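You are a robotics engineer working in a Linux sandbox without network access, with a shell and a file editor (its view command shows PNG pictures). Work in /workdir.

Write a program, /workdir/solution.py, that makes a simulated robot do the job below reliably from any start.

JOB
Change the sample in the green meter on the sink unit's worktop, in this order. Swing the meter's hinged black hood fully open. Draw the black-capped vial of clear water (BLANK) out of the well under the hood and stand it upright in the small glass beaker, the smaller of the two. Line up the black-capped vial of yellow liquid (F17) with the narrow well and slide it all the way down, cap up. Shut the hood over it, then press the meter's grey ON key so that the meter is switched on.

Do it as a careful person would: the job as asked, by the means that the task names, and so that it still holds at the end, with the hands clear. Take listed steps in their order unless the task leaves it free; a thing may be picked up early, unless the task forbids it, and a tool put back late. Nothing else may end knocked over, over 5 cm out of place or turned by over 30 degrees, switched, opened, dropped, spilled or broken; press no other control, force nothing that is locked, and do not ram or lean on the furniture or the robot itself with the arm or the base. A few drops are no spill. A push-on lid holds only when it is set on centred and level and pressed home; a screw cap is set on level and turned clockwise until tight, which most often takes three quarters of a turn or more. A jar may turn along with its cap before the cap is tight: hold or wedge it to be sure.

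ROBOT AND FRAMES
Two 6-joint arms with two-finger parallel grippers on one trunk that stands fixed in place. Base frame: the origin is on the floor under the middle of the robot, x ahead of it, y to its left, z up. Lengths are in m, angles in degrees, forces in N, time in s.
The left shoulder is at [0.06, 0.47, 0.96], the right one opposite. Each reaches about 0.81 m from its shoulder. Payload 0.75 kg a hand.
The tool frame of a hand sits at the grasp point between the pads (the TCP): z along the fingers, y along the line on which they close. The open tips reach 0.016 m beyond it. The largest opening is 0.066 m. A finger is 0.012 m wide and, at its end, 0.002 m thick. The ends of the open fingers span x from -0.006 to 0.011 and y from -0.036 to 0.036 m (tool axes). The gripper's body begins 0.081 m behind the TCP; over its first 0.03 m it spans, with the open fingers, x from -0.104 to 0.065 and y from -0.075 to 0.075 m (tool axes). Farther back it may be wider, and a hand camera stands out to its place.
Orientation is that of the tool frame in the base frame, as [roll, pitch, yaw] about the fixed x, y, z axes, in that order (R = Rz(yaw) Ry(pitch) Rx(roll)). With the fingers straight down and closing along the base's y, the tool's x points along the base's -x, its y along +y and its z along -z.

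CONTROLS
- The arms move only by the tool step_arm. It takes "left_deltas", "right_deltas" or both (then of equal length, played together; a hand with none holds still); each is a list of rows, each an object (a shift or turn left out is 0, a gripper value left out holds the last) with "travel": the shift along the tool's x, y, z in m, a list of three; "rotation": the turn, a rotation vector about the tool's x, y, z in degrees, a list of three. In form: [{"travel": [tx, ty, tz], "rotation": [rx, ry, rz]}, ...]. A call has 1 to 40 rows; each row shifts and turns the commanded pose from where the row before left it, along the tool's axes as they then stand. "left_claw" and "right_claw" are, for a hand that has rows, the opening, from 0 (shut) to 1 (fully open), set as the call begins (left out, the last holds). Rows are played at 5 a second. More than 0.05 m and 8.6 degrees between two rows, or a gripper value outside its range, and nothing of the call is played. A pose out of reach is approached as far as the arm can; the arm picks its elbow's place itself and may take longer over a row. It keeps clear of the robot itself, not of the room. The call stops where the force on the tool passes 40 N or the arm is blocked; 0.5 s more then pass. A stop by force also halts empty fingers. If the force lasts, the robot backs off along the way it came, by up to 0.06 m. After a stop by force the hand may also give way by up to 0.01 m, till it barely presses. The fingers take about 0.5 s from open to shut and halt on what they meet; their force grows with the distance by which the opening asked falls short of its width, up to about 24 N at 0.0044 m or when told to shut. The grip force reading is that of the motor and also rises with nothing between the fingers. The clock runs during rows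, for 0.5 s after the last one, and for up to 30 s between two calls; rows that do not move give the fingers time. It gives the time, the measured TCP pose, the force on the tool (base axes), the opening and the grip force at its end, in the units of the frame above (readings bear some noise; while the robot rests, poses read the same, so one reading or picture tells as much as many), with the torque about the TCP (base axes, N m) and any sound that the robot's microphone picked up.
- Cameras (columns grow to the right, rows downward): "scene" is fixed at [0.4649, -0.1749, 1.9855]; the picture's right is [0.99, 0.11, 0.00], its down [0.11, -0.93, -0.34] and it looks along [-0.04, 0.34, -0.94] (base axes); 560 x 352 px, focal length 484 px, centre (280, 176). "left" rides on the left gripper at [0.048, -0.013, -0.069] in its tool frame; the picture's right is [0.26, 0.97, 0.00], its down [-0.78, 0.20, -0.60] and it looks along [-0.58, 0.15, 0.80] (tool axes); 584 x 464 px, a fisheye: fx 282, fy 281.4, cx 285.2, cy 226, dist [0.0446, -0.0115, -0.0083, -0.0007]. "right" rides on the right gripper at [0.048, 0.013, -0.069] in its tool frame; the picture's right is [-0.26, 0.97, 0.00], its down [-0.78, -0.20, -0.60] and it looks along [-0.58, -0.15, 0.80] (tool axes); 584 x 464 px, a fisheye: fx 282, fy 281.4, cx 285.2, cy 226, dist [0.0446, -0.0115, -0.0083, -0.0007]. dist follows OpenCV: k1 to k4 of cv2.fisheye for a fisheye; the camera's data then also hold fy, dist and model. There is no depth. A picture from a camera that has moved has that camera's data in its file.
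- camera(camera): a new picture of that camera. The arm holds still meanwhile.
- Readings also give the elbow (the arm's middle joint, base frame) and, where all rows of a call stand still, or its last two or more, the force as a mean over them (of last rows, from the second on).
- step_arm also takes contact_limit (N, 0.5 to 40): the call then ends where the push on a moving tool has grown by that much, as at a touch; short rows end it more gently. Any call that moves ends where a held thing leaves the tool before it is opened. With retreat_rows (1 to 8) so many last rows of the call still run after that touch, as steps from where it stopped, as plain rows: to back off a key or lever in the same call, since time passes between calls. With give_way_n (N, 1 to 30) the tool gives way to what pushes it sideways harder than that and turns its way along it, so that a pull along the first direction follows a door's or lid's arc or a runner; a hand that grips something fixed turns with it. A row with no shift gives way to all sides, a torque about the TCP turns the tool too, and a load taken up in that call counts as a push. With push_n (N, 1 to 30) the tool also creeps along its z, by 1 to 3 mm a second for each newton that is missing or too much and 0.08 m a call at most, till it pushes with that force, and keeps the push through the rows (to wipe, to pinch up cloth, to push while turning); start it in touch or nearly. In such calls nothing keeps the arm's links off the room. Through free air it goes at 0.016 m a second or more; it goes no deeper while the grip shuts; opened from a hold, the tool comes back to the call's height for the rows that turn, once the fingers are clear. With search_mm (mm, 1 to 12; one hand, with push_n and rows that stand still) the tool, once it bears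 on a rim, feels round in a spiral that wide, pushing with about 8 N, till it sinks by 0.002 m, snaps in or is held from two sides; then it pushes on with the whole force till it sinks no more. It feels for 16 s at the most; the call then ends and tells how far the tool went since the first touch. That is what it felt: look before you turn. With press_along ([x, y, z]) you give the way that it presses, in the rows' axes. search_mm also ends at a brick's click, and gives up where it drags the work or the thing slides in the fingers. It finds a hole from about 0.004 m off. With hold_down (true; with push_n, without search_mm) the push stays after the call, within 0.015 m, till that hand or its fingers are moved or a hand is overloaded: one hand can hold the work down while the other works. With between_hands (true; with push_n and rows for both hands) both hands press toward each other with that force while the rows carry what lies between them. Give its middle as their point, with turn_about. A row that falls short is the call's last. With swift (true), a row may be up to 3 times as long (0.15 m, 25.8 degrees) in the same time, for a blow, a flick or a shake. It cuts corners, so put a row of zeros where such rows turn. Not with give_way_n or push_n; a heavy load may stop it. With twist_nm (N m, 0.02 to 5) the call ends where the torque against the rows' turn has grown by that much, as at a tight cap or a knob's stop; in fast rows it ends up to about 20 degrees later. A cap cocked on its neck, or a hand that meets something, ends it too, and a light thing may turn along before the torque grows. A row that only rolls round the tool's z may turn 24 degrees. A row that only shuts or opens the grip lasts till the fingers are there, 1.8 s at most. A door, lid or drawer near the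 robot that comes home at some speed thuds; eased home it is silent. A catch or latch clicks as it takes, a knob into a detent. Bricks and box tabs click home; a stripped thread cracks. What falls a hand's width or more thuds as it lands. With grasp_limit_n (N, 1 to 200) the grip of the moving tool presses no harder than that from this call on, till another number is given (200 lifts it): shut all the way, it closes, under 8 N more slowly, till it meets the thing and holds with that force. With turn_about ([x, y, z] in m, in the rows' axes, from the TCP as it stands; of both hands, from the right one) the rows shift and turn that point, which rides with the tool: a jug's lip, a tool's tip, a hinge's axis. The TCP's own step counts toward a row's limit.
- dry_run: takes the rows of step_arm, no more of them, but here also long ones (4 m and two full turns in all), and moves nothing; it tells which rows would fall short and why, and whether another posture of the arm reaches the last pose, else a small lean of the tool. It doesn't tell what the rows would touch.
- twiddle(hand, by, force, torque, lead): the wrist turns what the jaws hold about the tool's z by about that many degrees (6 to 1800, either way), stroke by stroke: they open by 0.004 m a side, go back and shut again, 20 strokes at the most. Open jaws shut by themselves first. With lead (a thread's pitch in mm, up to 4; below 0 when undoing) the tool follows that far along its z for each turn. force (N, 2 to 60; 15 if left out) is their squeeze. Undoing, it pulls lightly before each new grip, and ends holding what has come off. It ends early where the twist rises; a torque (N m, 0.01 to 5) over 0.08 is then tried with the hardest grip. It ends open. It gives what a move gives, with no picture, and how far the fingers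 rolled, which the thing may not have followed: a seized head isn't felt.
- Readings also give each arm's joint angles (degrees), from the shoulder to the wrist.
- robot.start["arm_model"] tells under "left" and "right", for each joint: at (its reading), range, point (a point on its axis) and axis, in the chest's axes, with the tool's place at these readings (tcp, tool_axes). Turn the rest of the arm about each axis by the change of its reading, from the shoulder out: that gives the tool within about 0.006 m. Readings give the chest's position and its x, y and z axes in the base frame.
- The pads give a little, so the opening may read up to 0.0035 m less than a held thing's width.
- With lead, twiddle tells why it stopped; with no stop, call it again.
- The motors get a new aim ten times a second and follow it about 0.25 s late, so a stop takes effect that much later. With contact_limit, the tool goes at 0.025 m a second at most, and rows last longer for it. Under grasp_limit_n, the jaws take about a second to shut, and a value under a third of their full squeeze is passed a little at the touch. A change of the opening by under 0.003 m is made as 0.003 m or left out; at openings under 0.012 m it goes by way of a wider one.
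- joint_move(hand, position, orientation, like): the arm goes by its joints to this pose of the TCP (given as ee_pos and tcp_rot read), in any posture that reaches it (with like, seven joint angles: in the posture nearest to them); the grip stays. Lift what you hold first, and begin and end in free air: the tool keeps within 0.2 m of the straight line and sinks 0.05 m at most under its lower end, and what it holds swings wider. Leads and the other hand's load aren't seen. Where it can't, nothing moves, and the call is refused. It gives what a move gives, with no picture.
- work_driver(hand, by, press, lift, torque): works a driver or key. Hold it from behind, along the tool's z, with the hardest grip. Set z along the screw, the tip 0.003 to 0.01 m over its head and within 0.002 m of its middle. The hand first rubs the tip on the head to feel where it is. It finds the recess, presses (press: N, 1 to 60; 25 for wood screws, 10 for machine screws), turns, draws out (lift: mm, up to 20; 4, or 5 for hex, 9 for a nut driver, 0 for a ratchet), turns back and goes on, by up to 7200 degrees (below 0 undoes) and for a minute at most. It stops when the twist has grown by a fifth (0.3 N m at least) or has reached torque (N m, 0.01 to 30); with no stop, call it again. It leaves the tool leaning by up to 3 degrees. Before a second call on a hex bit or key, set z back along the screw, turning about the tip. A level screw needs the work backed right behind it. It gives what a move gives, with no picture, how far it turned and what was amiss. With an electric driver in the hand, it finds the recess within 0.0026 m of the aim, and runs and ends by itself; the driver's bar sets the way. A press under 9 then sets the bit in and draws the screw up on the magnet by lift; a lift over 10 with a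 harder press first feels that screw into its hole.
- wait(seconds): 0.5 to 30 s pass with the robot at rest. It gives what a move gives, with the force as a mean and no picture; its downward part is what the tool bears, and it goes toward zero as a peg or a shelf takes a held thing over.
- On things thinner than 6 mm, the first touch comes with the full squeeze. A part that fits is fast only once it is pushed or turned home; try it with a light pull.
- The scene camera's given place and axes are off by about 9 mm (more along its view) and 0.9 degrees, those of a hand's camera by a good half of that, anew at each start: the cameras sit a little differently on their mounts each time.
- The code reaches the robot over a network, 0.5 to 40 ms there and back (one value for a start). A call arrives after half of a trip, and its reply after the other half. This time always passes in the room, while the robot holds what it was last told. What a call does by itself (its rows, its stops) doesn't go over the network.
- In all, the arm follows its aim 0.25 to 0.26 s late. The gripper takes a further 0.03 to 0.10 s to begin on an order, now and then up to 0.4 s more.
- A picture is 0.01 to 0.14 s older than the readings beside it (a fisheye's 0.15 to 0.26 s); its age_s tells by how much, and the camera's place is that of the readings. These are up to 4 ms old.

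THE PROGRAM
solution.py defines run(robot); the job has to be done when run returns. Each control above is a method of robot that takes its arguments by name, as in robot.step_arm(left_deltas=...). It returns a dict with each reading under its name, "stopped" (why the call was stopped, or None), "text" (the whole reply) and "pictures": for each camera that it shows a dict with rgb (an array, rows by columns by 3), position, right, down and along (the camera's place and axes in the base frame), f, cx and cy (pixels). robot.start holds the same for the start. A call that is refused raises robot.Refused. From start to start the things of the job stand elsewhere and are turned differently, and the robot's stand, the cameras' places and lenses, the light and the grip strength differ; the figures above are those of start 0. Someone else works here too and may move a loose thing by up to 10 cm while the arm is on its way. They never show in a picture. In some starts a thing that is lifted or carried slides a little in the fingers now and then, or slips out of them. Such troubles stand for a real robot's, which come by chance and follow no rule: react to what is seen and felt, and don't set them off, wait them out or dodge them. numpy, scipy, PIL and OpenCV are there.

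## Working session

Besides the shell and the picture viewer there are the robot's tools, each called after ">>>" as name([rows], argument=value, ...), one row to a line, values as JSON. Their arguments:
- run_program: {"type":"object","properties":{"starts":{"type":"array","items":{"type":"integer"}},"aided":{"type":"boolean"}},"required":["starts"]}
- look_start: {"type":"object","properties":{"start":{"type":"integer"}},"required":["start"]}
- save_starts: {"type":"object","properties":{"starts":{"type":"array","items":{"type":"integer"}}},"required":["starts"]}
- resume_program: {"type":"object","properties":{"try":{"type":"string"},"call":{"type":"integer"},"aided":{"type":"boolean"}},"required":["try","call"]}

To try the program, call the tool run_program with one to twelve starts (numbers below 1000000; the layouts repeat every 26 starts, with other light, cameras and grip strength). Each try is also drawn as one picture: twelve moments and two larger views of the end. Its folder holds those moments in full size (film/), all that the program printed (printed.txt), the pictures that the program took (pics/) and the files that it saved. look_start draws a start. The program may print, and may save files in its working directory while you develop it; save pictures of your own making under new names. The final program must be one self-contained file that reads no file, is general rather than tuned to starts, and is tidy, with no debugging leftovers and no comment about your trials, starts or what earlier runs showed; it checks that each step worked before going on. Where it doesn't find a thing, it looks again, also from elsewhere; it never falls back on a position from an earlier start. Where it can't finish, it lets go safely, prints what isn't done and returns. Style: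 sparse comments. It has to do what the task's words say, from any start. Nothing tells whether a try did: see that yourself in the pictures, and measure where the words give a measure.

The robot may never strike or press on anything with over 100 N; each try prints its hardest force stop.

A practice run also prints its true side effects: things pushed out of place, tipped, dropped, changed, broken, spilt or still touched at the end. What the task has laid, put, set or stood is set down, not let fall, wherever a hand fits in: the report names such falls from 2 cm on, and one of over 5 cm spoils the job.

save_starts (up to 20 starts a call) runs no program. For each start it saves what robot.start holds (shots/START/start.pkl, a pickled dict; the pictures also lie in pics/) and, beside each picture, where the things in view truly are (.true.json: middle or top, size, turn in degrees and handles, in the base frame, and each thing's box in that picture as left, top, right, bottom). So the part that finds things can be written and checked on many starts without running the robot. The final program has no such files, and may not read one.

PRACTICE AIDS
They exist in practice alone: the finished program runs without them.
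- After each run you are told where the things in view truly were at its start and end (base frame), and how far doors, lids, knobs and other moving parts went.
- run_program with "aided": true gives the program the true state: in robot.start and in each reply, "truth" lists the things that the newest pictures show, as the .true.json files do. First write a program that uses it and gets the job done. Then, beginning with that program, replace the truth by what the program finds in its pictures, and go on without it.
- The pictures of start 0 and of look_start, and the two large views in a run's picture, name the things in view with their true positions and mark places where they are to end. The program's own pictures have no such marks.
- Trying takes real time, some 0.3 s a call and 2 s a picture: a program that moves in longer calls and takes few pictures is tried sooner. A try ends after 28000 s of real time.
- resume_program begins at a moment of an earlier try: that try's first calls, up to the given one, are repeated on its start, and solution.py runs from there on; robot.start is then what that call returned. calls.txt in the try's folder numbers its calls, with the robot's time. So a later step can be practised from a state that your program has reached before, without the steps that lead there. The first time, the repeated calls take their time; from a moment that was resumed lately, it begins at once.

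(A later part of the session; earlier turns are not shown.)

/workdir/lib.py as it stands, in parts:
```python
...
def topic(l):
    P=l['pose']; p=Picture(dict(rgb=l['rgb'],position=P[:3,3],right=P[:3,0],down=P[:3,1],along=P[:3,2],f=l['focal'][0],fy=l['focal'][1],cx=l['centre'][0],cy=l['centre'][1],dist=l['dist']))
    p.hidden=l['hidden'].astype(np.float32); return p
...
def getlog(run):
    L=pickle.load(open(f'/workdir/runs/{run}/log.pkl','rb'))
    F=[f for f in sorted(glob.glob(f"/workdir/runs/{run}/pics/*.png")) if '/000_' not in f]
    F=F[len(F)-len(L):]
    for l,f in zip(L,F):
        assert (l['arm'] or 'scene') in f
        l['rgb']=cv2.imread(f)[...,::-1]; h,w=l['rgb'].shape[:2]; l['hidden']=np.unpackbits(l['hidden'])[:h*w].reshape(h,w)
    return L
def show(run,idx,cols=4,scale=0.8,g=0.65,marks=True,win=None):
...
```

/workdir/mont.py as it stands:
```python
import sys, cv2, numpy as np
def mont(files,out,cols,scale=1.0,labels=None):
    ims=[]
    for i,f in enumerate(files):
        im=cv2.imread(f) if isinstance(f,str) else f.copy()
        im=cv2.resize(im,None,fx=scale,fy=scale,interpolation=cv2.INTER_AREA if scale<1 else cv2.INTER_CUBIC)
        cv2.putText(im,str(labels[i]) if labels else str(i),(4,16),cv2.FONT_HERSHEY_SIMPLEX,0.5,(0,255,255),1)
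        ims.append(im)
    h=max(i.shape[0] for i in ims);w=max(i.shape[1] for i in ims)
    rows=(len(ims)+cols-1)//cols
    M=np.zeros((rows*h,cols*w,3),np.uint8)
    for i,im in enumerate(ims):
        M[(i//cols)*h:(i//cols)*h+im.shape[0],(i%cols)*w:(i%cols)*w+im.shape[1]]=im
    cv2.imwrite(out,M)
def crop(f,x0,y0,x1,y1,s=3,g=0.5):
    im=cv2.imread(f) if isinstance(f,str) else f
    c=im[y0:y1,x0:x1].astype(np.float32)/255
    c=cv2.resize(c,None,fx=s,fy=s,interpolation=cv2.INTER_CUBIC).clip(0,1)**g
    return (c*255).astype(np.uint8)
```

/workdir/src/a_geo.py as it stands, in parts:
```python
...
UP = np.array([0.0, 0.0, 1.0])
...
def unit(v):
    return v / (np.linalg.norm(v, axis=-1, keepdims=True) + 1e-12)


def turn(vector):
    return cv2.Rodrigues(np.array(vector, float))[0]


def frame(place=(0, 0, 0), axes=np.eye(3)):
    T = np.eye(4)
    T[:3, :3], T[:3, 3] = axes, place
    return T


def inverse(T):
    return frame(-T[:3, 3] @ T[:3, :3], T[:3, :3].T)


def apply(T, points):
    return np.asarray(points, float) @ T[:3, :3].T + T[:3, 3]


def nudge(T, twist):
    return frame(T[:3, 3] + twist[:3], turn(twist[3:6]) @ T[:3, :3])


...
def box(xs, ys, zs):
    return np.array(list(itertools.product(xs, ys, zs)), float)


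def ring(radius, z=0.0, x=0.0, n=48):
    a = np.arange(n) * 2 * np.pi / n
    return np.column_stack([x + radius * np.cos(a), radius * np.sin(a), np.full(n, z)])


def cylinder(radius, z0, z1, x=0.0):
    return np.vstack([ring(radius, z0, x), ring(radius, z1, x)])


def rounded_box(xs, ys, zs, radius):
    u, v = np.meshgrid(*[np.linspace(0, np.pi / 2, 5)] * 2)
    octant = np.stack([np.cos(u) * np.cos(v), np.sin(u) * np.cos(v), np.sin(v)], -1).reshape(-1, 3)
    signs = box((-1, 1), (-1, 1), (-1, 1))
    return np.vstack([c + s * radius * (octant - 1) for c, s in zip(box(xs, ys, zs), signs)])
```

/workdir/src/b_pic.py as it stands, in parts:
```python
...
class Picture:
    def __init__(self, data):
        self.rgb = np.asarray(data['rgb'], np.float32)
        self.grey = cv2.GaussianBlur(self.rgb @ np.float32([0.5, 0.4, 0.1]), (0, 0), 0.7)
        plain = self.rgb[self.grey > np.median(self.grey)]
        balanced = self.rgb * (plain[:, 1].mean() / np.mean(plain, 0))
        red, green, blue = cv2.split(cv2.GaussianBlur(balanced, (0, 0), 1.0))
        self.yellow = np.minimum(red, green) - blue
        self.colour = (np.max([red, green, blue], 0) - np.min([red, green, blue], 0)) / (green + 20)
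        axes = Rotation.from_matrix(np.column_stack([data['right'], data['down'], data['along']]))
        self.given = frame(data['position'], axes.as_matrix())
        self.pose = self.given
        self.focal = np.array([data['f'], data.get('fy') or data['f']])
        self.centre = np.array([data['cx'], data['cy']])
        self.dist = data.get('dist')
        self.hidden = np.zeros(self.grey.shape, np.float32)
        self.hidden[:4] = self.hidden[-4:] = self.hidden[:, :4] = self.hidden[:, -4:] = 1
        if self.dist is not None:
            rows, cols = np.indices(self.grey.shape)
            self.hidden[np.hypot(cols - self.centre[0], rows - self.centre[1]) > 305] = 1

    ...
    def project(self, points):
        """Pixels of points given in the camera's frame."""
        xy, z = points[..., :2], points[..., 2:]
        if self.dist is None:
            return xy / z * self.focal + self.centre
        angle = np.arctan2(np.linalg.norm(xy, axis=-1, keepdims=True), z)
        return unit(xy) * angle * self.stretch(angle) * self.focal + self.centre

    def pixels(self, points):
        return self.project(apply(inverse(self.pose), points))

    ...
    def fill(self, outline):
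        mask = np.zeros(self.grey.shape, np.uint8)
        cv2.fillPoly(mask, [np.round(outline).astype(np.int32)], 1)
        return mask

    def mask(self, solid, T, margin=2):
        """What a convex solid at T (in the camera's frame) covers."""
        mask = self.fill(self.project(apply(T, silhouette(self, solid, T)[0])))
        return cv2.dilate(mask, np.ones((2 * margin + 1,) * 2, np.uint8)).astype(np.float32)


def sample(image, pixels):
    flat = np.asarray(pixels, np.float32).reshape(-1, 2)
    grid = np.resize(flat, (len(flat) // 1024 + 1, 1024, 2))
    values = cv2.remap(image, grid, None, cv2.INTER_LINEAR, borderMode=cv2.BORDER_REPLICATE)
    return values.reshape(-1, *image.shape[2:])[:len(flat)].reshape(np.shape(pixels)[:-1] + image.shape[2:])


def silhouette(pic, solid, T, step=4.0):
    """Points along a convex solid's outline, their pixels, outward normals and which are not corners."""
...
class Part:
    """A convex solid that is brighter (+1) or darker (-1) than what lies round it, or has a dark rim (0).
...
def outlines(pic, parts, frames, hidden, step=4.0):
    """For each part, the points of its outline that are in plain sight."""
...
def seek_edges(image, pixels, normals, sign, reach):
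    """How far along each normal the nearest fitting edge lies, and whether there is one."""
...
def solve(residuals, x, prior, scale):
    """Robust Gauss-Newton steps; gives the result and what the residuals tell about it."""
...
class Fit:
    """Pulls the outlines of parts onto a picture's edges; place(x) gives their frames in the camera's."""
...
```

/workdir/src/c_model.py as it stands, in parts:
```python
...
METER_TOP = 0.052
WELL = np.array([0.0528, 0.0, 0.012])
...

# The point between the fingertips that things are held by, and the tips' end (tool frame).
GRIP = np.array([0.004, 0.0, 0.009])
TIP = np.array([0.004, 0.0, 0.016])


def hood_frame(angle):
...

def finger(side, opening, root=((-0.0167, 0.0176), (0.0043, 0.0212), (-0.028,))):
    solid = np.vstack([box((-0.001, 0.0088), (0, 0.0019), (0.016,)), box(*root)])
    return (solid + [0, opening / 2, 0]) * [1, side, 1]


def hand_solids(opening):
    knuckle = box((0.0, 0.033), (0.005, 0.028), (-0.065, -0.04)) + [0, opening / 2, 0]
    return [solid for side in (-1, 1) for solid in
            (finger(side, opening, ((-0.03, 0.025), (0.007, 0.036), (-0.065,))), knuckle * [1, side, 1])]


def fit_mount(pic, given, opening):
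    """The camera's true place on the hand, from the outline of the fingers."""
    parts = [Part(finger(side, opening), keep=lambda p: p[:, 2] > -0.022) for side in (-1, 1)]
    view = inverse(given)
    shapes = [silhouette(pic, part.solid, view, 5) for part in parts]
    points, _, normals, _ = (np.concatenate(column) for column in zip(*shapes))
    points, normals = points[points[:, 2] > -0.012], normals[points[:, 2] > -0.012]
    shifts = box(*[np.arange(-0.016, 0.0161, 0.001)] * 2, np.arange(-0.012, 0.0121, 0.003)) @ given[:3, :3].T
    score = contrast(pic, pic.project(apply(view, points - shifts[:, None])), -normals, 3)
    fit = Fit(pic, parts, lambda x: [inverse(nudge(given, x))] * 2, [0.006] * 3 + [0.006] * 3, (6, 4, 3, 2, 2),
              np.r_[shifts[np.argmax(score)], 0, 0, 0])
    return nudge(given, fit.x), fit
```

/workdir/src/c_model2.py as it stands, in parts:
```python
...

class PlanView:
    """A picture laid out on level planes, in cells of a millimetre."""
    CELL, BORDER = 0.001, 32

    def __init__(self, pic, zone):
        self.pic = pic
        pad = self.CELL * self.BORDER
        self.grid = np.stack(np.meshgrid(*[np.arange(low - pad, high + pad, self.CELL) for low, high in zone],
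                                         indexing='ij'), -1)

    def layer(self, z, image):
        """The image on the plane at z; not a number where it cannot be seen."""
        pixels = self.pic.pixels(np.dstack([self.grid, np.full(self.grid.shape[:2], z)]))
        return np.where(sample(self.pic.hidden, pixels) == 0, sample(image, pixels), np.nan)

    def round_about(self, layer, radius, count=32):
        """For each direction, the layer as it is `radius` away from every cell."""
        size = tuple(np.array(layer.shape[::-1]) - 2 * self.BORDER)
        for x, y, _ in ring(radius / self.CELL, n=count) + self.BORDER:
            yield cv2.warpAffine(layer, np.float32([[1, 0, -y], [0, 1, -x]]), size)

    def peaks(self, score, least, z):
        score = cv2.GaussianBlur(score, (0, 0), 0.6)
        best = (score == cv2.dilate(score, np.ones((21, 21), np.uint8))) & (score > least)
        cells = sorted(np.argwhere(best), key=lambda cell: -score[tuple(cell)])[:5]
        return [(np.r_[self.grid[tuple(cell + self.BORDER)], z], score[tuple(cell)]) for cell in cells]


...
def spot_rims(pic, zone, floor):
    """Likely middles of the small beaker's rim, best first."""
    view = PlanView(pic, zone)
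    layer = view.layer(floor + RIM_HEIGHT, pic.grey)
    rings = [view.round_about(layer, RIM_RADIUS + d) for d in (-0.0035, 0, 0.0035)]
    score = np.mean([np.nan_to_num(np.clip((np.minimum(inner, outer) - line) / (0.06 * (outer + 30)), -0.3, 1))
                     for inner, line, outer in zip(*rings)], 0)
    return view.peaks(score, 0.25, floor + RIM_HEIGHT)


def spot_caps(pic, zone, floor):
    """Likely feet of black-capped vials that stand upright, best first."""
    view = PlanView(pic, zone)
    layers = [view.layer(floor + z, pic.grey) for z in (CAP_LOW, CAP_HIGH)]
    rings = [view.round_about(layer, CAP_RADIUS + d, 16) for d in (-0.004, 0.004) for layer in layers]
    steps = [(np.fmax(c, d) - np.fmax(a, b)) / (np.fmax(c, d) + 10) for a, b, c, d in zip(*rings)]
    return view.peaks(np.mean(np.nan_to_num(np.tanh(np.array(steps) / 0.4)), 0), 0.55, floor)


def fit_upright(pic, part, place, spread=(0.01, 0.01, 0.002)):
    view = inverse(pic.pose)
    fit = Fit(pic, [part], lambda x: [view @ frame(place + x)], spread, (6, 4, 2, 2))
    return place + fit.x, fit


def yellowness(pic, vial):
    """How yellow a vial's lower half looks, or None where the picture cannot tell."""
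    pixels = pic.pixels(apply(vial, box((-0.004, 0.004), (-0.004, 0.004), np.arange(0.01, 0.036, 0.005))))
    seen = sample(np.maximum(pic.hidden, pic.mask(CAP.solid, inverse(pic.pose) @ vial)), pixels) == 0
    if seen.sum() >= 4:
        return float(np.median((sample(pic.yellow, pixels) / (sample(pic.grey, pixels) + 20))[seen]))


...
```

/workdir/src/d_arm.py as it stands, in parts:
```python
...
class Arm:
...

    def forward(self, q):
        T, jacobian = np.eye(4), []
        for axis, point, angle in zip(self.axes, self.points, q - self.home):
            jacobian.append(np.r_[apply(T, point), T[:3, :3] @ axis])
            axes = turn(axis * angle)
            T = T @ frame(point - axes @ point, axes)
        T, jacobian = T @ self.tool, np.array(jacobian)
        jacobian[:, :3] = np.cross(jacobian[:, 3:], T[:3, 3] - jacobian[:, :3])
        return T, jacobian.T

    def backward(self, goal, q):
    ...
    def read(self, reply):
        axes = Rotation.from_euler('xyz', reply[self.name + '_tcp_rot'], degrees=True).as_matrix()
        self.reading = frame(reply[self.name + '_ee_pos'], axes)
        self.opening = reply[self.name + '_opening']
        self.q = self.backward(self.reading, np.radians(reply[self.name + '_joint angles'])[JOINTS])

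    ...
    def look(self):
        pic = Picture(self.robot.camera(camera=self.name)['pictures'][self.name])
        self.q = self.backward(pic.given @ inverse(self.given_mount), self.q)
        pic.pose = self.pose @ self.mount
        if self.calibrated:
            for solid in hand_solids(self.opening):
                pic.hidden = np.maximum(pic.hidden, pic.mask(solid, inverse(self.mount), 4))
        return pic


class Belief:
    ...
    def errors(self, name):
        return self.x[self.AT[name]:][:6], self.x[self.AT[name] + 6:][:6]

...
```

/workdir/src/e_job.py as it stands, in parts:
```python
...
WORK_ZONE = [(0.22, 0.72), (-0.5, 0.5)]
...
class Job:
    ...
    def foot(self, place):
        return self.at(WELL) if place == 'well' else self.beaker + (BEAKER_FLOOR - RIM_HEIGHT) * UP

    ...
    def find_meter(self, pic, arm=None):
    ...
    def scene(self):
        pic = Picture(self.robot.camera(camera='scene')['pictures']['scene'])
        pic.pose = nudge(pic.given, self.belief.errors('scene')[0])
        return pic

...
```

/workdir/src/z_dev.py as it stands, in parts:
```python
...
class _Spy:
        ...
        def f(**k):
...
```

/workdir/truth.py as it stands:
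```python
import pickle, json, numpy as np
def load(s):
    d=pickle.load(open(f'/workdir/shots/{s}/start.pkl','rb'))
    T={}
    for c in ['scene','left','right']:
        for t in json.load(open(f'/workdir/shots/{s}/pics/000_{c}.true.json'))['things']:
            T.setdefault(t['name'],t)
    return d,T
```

View /workdir/v/a.png

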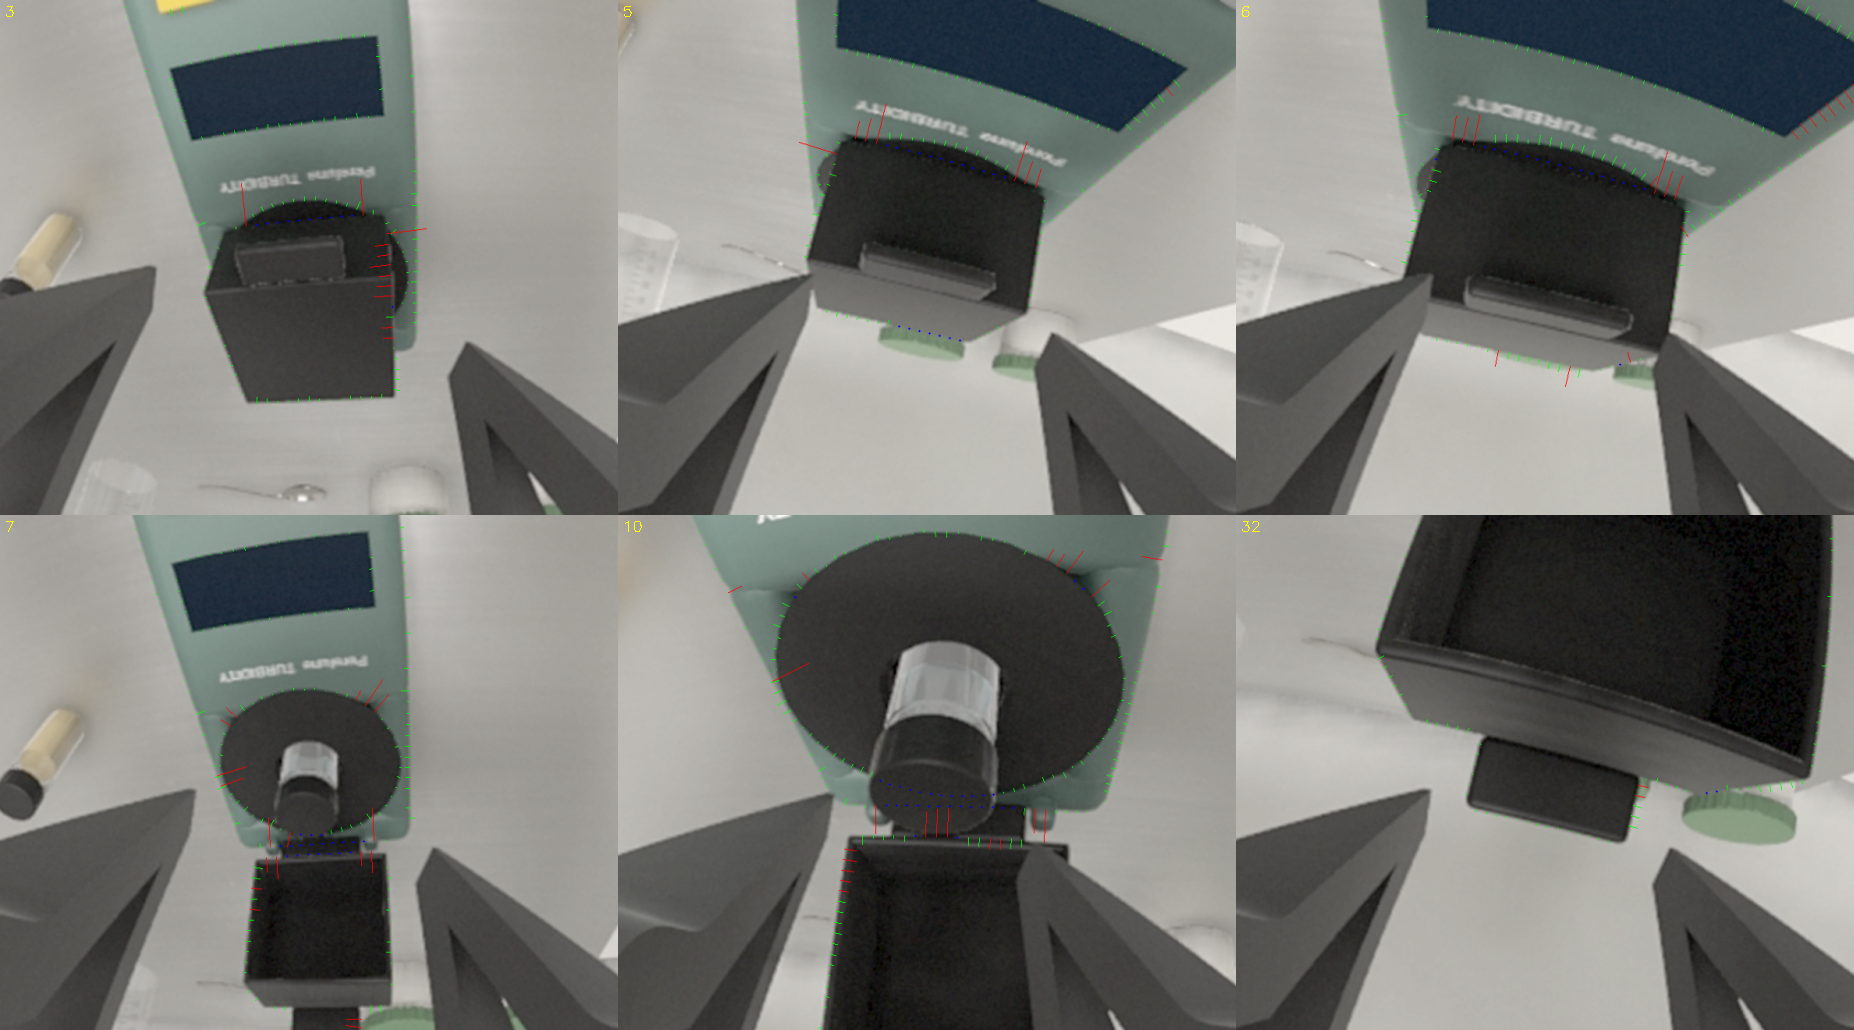

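```bash
cd /workdir && cat > t14.py <<'E'
from lib import *
names='bx by br kx ky kw kl kz d0 d1 dy dz cr cz cx h0 h1 hy hz0 hz1 t0 ty tz0 tz1 px pz'.split()
x0=np.array([.1074,.0478,.0081,-.083,.02,.0098,.0126,.055,-.0521,-.0225,.0359,.0522,.0429,.0522,.0528,.0193,.0863,.0336,.0516,.0944,.003,.018,.0895,.0945,.0968,.058])
def model(x):
    g=dict(zip(names,x)); G=type('G',(),g)
    key=box((-G.kw,G.kw),(-G.kl,G.kl),(-0.001,0))
    return [Part(rounded_box((-G.bx,G.bx),(-G.by,G.by),(0,.052),G.br)),Part(key+[G.kx,-G.ky,G.kz],1,1),Part(key+[G.kx,G.ky,G.kz],1,1),
     Part(box((G.d0,G.d1),(-G.dy,G.dy),(G.dz-.0002,G.dz)),-1,1),Part(cylinder(G.cr,G.cz-.0002,G.cz,G.cx),-1,2),
     Part(box((G.h0,G.h1),(-G.hy,G.hy),(G.hz0,G.hz1)),-1,3),Part(rounded_box((G.t0,.023),(-G.ty,G.ty),(G.tz0,G.tz1),.002),-1,3)],np.array([G.px,0,G.pz])
def frames(view,hood,piv):
    a=turn([0,hood,0]); return [view]*5+[view@frame(piv-a@piv,a)]*2
D=[]
for r in ['013_start4','014_start0','014_start1','014_start2','014_start3','014_start5','014_start12']:
    for l in getlog(r):
        if l.get('tracked') and l['arm'] and not l['held']:
            h=[t['now'] for t in l['truth'] if t['name']=='meter hood']
            if h: D.append([topic(l),inverse(l['pose'])@l['meter'],np.radians(h[0])])
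print(len(D))
x=x0.copy()
for it in range(5):
    parts,piv=model(x); H=np.eye(len(x))/0.002**2; b=(x-x0)/0.002**2; keep=[]; allr=[]
    var=[model(x+d) for d in np.eye(len(x))*1e-5]
    for d in D:
        p,V,h=d; fr=frames(V,h,piv); obs=[]
        for k,(part,(pts,px,n)) in enumerate(zip(parts,outlines(p,parts,fr,p.hidden))):
            off,ok=seek_edges(p.grey,px,n,part.sign,3 if it<2 else 2)
            pts=pts[ok]; S=part.solid
            # express points by the two nearest hull vertices so that they move with the model
            idx=np.zeros((len(pts),2),int); w=np.zeros(len(pts))
            if len(pts):
                eye=inverse(fr[k])[:3,3]; rays=S-eye; ahead=unit(np.clip(eye,S.min(0),S.max(0))-eye); ac=unit(np.cross(ahead,[.3,.5,.81]))
                hull=cv2.convexHull((rays@np.column_stack([ac,np.cross(ahead,ac)])/np.maximum(rays@ahead,1e-4)[:,None]).astype(np.float32),returnPoints=False)[:,0]
                A,B=S[hull],S[np.roll(hull,-1)]; t=np.clip(np.sum((pts[:,None]-A)*(B-A),2)/(np.sum((B-A)**2,1)+1e-18),0,1)
                j=np.argmin(np.linalg.norm(A+t[...,None]*(B-A)-pts[:,None],axis=2),1); idx=np.c_[hull[j],np.roll(hull,-1)[j]]; w=t[np.arange(len(pts)),j]
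            obs.append((idx,w[:,None],(px+n*off[:,None])[ok],n[ok]))
        def res(parts,piv,V):
            return np.concatenate([np.sum((p.project(apply(T,q.solid[i[:,0]]*(1-w)+q.solid[i[:,1]]*w))-e)*n,1) for q,T,(i,w,e,n) in zip(parts,frames(V,h,piv),obs)])
        r=res(parts,piv,V); allr.append(r)
        Jp=np.column_stack([(res(parts,piv,nudge(V,e))-r)/1e-5 for e in np.eye(6)*1e-5]); Jm=np.column_stack([(res(*v,V)-r)/1e-5 for v in var])
        W=1/(1+(r/.4)**2)/.8**2; A=np.linalg.inv(Jp.T@(Jp*W[:,None])+np.eye(6)/0.02**2); C=Jm.T@(Jp*W[:,None]); gp=Jp.T@(W*r)
        H+=Jm.T@(Jm*W[:,None])-C@A@C.T; b+=Jm.T@(W*r)-C@A@gp; keep.append((A,C,gp))
    H[0,0]+=1e12; b[0]+=1e12*(x[0]-x0[0]); H[14,14]+=1e8; b[14]+=1e8*(x[14]-x0[14])
    dx=-np.linalg.solve(H,b); x+=dx
    for d,(A,C,gp) in zip(D,keep): d[1]=nudge(d[1],-A@(gp+C.T@dx))
    r=np.concatenate(allr); print(np.median(abs(r)),np.mean(abs(r)<.7))
print(' '.join('%s %.2f(%+.2f)'%(n,a*1000,(a-b)*1000) for n,a,b in zip(names,x,x0)))
E
time python t14.py
```

```text
114
0.17288940399868605 0.8674442841109508
0.12368466705072378 0.9326545337929929
0.11615360528218631 0.955342254036686
0.1145522370933349 0.9570225062065036
0.11312058567986724 0.9585965198255838
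bx 107.40(+0.00) by 47.75(-0.05) br 7.75(-0.35) kx -83.05(-0.05) ky 20.04(+0.04) kw 9.73(-0.07) kl 12.52(-0.08) kz 55.18(+0.18) d0 -52.53(-0.43) d1 -22.99(-0.49) dy 35.79(-0.11) dz 53.03(+0.83) cr 42.94(+0.04) cz 52.45(+0.25) cx 52.54(-0.26) h0 18.79(-0.51) h1 86.03(-0.27) hy 33.52(-0.08) hz0 52.57(+0.97) hz1 94.71(+0.31) t0 2.56(-0.44) ty 17.80(-0.20) tz0 88.93(-0.57) tz1 95.06(+0.56) px 97.09(+0.29) pz 57.55(-0.45)
real	0m21.591s
user	0m19.940s
sys	0m1.611s
```

```bash
cd /workdir && grep -n -A6 "pick (right" runs/014_start5/notes.txt | grep -v true | cut -c1-200 | head -8; python -c "
from lib import *
show('014_start5',[14,17,18,22,23],3,0.9)"
```

```text
154:  > pick (right, F17, 50)  #63
155-    grip (0.042,) 0.042 0.0
156-    mv r 8 [ 453.  -127.  1029.6] miss [-0.03  0.68 -0.75 -0.37  0.11  0.29] F [0.9, 1.5, 5.5] op 0.042 
158-    pic 23 right
159-    see_vial -> False [ 456.1 -102.9  910.2]
160-    !! pick Moved()
--
171:  > pick (right, F17, 50)  #68
```

View /workdir/v/a.png

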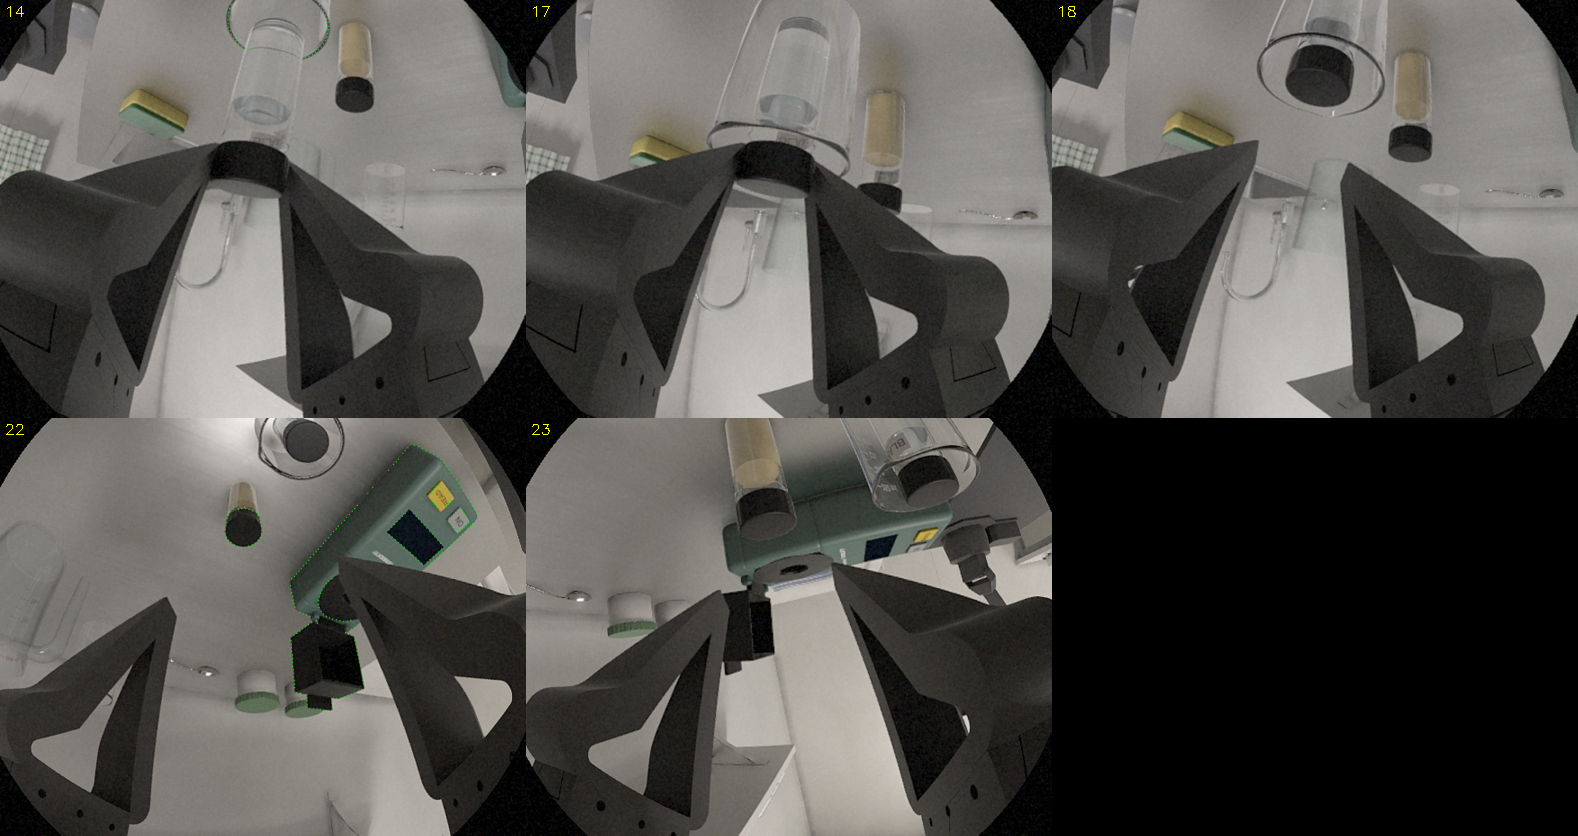

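```bash
cd /workdir && mkdir -p old && cp -r src old/src_1 && mv src/x?.py old/ && python - <<'E'
import re
s=open('src/c_model.py').read()
a=s.index('WELL = '); b=s.index('# The point between')
s=s[:a]+'''WELL = np.array([0.0526, 0.0, 0.012])
ON_KEY = np.array([-0.083, 0.02, 0.0552])
READ_KEY = np.array([-0.083, -0.02, 0.0552])
PIVOT = np.array([0.0971, 0.0, 0.0576])
TAB = np.array([0.009, 0.0, 0.092])
HOOD_OPEN = np.radians(100)
KEY = box((-0.0097, 0.0097), (-0.0125, 0.0125), (-0.001, 0))
DISPLAY = Part(box((-0.0525, -0.023), (-0.0358, 0.0358), (0.0528, 0.053)), -1, 1)
CASE = Part(rounded_box((-0.1074, 0.1074), (-0.0478, 0.0478), (0, METER_TOP), 0.0078))
BODY = [CASE, DISPLAY, Part(KEY + READ_KEY, 1, 1), Part(KEY + ON_KEY, 1, 1),
        Part(cylinder(0.0429, 0.0523, 0.0525, WELL[0]), -1, 2)]
HOOD = [Part(box((0.0188, 0.086), (-0.0335, 0.0335), (0.0526, 0.0947)), -1, 3),
        Part(rounded_box((0.0026, 0.023), (-0.0178, 0.0178), (0.0889, 0.095), 0.002), -1, 3)]

# The frames of the vials and the beaker lie at the middle of their foot.
CAP_RADIUS, CAP_LOW, CAP_HIGH = 0.0131, 0.0607, 0.073
CAP = Part(cylinder(CAP_RADIUS, CAP_LOW, CAP_HIGH), -1, 1)
LIQUID = Part(cylinder(0.0113, 0.001, 0.0418), 1, channel='yellow')
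VIAL = cylinder(CAP_RADIUS, 0, CAP_HIGH)
RIM_RADIUS, RIM_HEIGHT, BEAKER_FLOOR = 0.0259, 0.0707, 0.003
RIM = Part(ring(RIM_RADIUS, RIM_HEIGHT), 0)

'''+s[b:]
s=s.replace('''def fit_mount(''','''def edge_points(solids, step=0.01):
    return np.vstack([np.linspace(a, b, int(np.linalg.norm(a - b) / step) + 4)
                      for solid in solids for a, b in itertools.combinations(solid, 2)])


def box_distance(points, T, solid):
    local = apply(inverse(T), points)
    return np.linalg.norm(local - np.clip(local, solid.min(0), solid.max(0)), axis=1).min()


def tube_distance(points, T, outer, height, inner=0.0):
    local = apply(inverse(T), points)
    radii = np.hypot(local[:, 0], local[:, 1])
    return np.hypot(radii - np.clip(radii, inner, outer), local[:, 2] - np.clip(local[:, 2], 0, height)).min()


# ---------------------------------------------------------------- finding things

def fit_mount(''')
open('src/c_model.py','w').write(s)

s=open('src/c_model2.py').read()
s=s[s.index('class PlanView'):]
s=s.replace('''    def peaks(self, score, least, z):''','''    def peaks(self, score, least, z):''')
s=s.replace('''return [(np.r_[self.grid[tuple(cell + self.BORDER)], z], score[tuple(cell)]) for cell in cells]''','''return [frame(np.r_[self.grid[tuple(cell + self.BORDER)], z]) for cell in cells]''')
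s=s.replace('"""Likely middles of the small beaker\'s rim, best first."""','"""Likely poses of the small beaker, best first."""')
s=s.replace('return view.peaks(score, 0.25, floor + RIM_HEIGHT)','return view.peaks(score, 0.2, floor)')
s=s.replace('"""Likely feet of black-capped','"""Likely poses of black-capped')
a=s.index('def fit_upright'); b=s.index('def yellowness')
s=s[:a]+'''def fit_thing(pic, parts, pose, spread, reaches=(6, 4, 2, 2)):
    """Refines a pose by shifts and turns about the cap's middle, along the thing's own axes."""
    view, middle = inverse(pic.pose), (CAP_LOW + CAP_HIGH) / 2 * UP

    def moved(x):
        return pose @ nudge(frame(middle), x) @ frame(-middle)
    fit = Fit(pic, parts, lambda x: [view @ moved(x)] * len(parts), np.add(spread, 1e-6), reaches)
    return moved(fit.x), fit


'''+s[b:]
open('src/c_model2.py','w').write(s)

s=open('src/b_pic.py').read()
s=s.replace('''        self.colour = (np.max([red, green, blue], 0) - np.min([red, green, blue], 0)) / (green + 20)
''','')
s=s.replace('''    def mask(self, solid, T, margin=2):
        """What a convex solid at T (in the camera's frame) covers."""
        mask = self.fill(self.project(apply(T, silhouette(self, solid, T)[0])))
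        return cv2.dilate(mask, np.ones((2 * margin + 1,) * 2, np.uint8)).astype(np.float32)
''','''    def mask(self, solid, T, margin=2):
        """What a convex solid at T covers."""
        mask = self.fill(silhouette(self, solid, inverse(self.pose) @ T)[1])
        return cv2.dilate(mask, np.ones((2 * margin + 1,) * 2, np.uint8)).astype(np.float32)

    def hide(self, solid, T, margin=4):
        self.hidden = np.maximum(self.hidden, self.mask(solid, T, margin))

    def shows(self, points):
        return sample(self.hidden, self.pixels(points)) == 0
''')
open('src/b_pic.py','w').write(s)
s=open('src/c_model2.py').read()
s=s.replace("pic.mask(CAP.solid, inverse(pic.pose) @ vial)","pic.mask(CAP.solid, vial)")
open('src/c_model2.py','w').write(s)
s=open('src/d_arm.py').read()
s=s.replace("pic.hidden = np.maximum(pic.hidden, pic.mask(solid, inverse(self.mount), 4))","pic.hide(solid, self.pose)")
open('src/d_arm.py','w').write(s)
E
python - <<'E'
import pickle,numpy as np
d=pickle.load(open('/workdir/shots/4/start.pkl','rb'))
m=d['arm_model']['left']
for k in m: print(k,np.round(m[k],3).tolist() if not isinstance(m[k],str) else m[k])
print(d['left_elbow'],d['left_ee_pos'])
E
cd /workdir; python - <<'E'
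from lib import *
from truth import load
ims=[]
for s in [0,2,5,6,7,9,11,12,15,16,21,23]:
    d,T=load(s); ims.append(np.asarray(d['pictures']['scene']['rgb'])[...,::-1])
mont(ims,'/workdir/v/a.png',3,1.0,[0,2,5,6,7,9,11,12,15,16,21,23])
E
```

```text
at [48.98, 1.54, 0.0, 67.05, 0.06, 112.04, 48.85]
range [[-175.0, 175.0], [-104.0, 70.0], [0.0, 0.0], [2.0, 178.0], [-175.0, 175.0], [-105.0, 126.0], [-175.0, 175.0]]
point [[0.06, 0.47, -0.048], [0.06, 0.47, 0.0], [0.06, 0.47, 0.0], [0.104, 0.419, 0.298], [0.227, 0.278, 0.371], [0.288, 0.208, 0.408], [0.287, 0.209, 0.303]]
axis [[0.0, 0.0, -1.0], [0.754, 0.656, 0.0], [0.0, 0.0, 0.0], [0.754, 0.656, 0.0], [-0.611, 0.702, -0.365], [0.755, 0.656, -0.001], [0.008, -0.008, 1.0]]Traceback (most recent call last):
  File "<stdin>", line 4, in <module>
    return _wrapfunc(a, 'round', decimals=decimals, out=out)
    return _wrapit(obj, method, *args, **kwds)
    result = getattr(arr, method)(*args, **kwds)
numpy._core._exceptions._UFuncOutputCastingError: Cannot cast ufunc 'multiply' output from dtype('float64') to dtype('bool') with casting rule 'same_kind'
```

View /workdir/v/a.png

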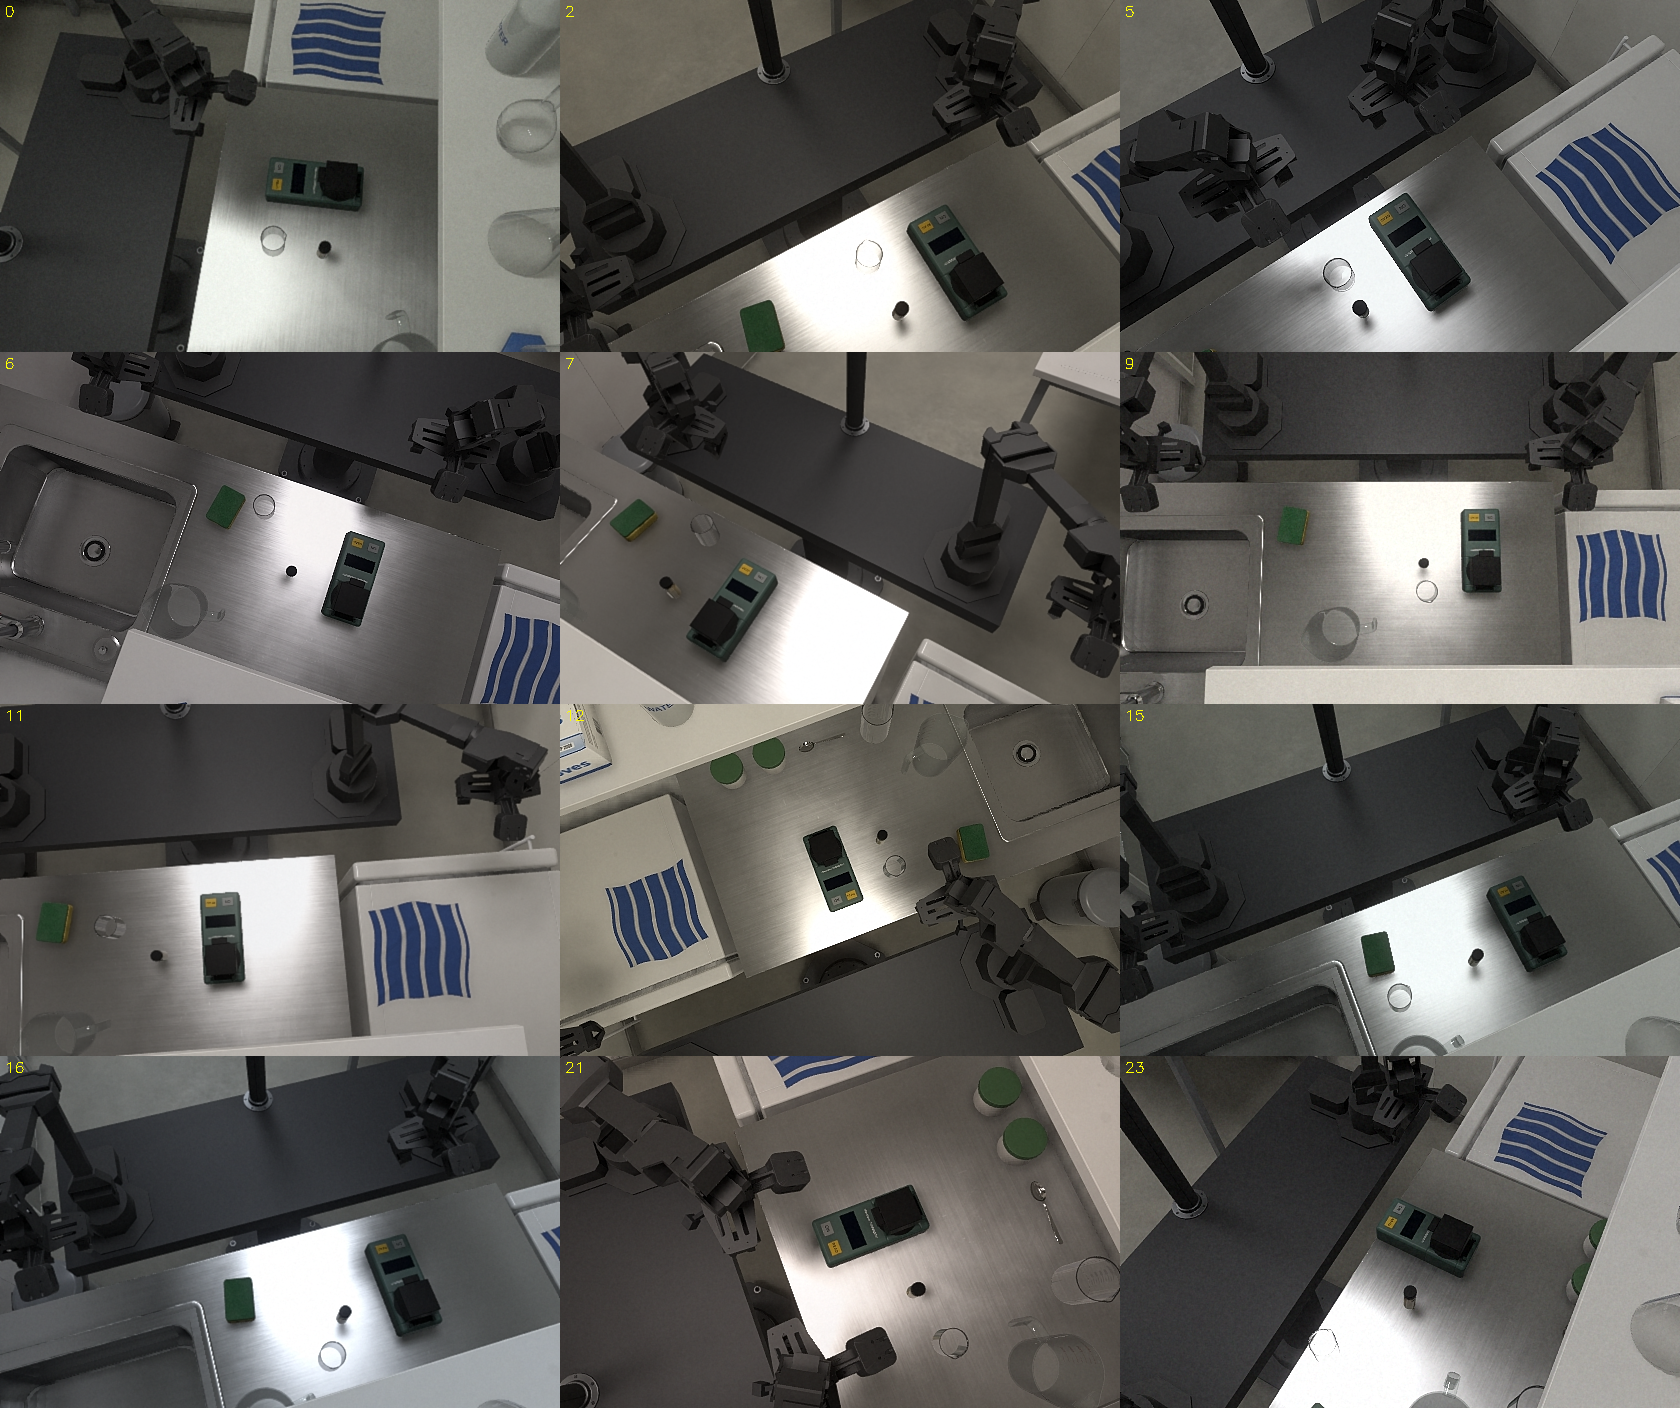

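```bash
cd /workdir && python - <<'E'
s=open('src/d_arm.py').read()
s=s.replace('''    def forward(self, q):
        T, jacobian = np.eye(4), []
        for axis, point, angle in zip(self.axes, self.points, q - self.home):
            jacobian.append(np.r_[apply(T, point), T[:3, :3] @ axis])
            axes = turn(axis * angle)
            T = T @ frame(point - axes @ point, axes)
        T, jacobian = T @ self.tool, np.array(jacobian)
        jacobian[:, :3] = np.cross(jacobian[:, 3:], T[:3, 3] - jacobian[:, :3])
        return T, jacobian.T
''','''    def chain(self, q):
        """The tool's pose and the joints' places and axes."""
        T, places, ways = np.eye(4), [], []
        for axis, point, angle in zip(self.axes, self.points, q - self.home):
            places.append(apply(T, point))
            ways.append(T[:3, :3] @ axis)
            axes = turn(axis * angle)
            T = T @ frame(point - axes @ point, axes)
        return T @ self.tool, np.array(places), np.array(ways)

    def forward(self, q):
        T, places, ways = self.chain(q)
        return T, np.c_[np.cross(ways, T[:3, 3] - places), ways].T

    def solids(self):
        T, places, _ = self.chain(self.q + self.belief.errors(self.name)[0])
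        joint = box(*[(-0.04, 0.04)] * 3)
        return [np.vstack([joint + a, joint + b]) for a, b in zip(places[1:], places[2:])] + [
            apply(T, solid) for solid in hand_solids(self.opening) + PALM]

    def cloud(self, opening):
        """Points all over the hand, in the tool's frame."""
        camera = apply(self.given_mount, box((-0.021, 0.021), (-0.021, 0.021), (-0.025, 0)))
        return edge_points(hand_solids(opening)[1::2] + fingers(opening) + PALM + [camera])
''')
open('src/d_arm.py','w').write(s)
s=open('src/c_model.py').read()
s=s.replace('''TIP = np.array([0.004, 0.0, 0.016])
''','''TIP = np.array([0.004, 0.0, 0.016])
PALM = [box((-0.104, 0.065), (-0.075, 0.075), (-0.111, -0.081)), box((-0.15, 0.04), (-0.04, 0.04), (-0.18, -0.111))]
''')
s=s.replace('''def finger(side, opening, root=((-0.0167, 0.0176), (0.0043, 0.0212), (-0.028,))):
    solid = np.vstack([box((-0.001, 0.0088), (0, 0.0019), (0.016,)), box(*root)])
    return (solid + [0, opening / 2, 0]) * [1, side, 1]


def hand_solids(opening):
    knuckle = box((0.0, 0.033), (0.005, 0.028), (-0.065, -0.04)) + [0, opening / 2, 0]
    return [solid for side in (-1, 1) for solid in
            (finger(side, opening, ((-0.03, 0.025), (0.007, 0.036), (-0.065,))), knuckle * [1, side, 1])]
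''','''def jaws(solid, opening):
    return [(solid + [0, opening / 2, 0]) * [1, side, 1] for side in (-1, 1)]


def fingers(opening, root=((-0.0167, 0.0176), (0.0043, 0.0212), (-0.028,))):
    return jaws(np.vstack([box((-0.001, 0.0088), (0, 0.0019), (0.016,)), box(*root)]), opening)


def hand_solids(opening):
    knuckle = box((0.0, 0.033), (0.005, 0.028), (-0.065, -0.04))
    return fingers(opening, ((-0.03, 0.025), (0.007, 0.036), (-0.065,))) + jaws(knuckle, opening)
''')
s=s.replace('''[Part(finger(side, opening), keep=lambda p: p[:, 2] > -0.022) for side in (-1, 1)]''','''[Part(solid, keep=lambda p: p[:, 2] > -0.022) for solid in fingers(opening)]''')
open('src/c_model.py','w').write(s)
s=open('src/d_arm.py').read()
s=s.replace("edge_points(hand_solids(opening)[1::2] + fingers(opening) + PALM + [camera])","edge_points(hand_solids(opening) + PALM + [camera])")
open('src/d_arm.py','w').write(s)
E
cat > t15.py <<'E'
from lib import *
from truth import load
class R:
    def camera(s,camera): return {'pictures':s.start['pictures']}
ims=[]
for s in [0,2,5,6,7,9,11,12,15,16,21,23,26,28,31,33,37,38]:
    d,T=load(s); r=R(); r.start=d; j=Job(r); pic=j.scene(); j.find_meter(pic)
    for arm in j.arms:
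        for solid in arm.solids(): pic.hide(solid,np.eye(4),2)
    view=PlanView(pic,WORK_ZONE)
    light=np.log(cv2.GaussianBlur(pic.grey,(0,0),0.8)+20)
    step=np.hypot(*np.gradient(light))
    lay=view.layer(j.floor,step)
    g=view.layer(j.floor,pic.grey)
    im=np.dstack([np.nan_to_num(g)]*3).astype(np.uint8)
    im[lay>0.015]=(0,200,0); im[lay>0.025]=(0,200,255); im[lay>0.04]=(0,0,255); im[np.isnan(lay)]=(255,0,0)
    ims.append(im[::-1,::-1])
mont(ims,'/workdir/v/a.png',3,0.5,list(range(len(ims))))
E
python t15.py
```

```text
(no output)
```

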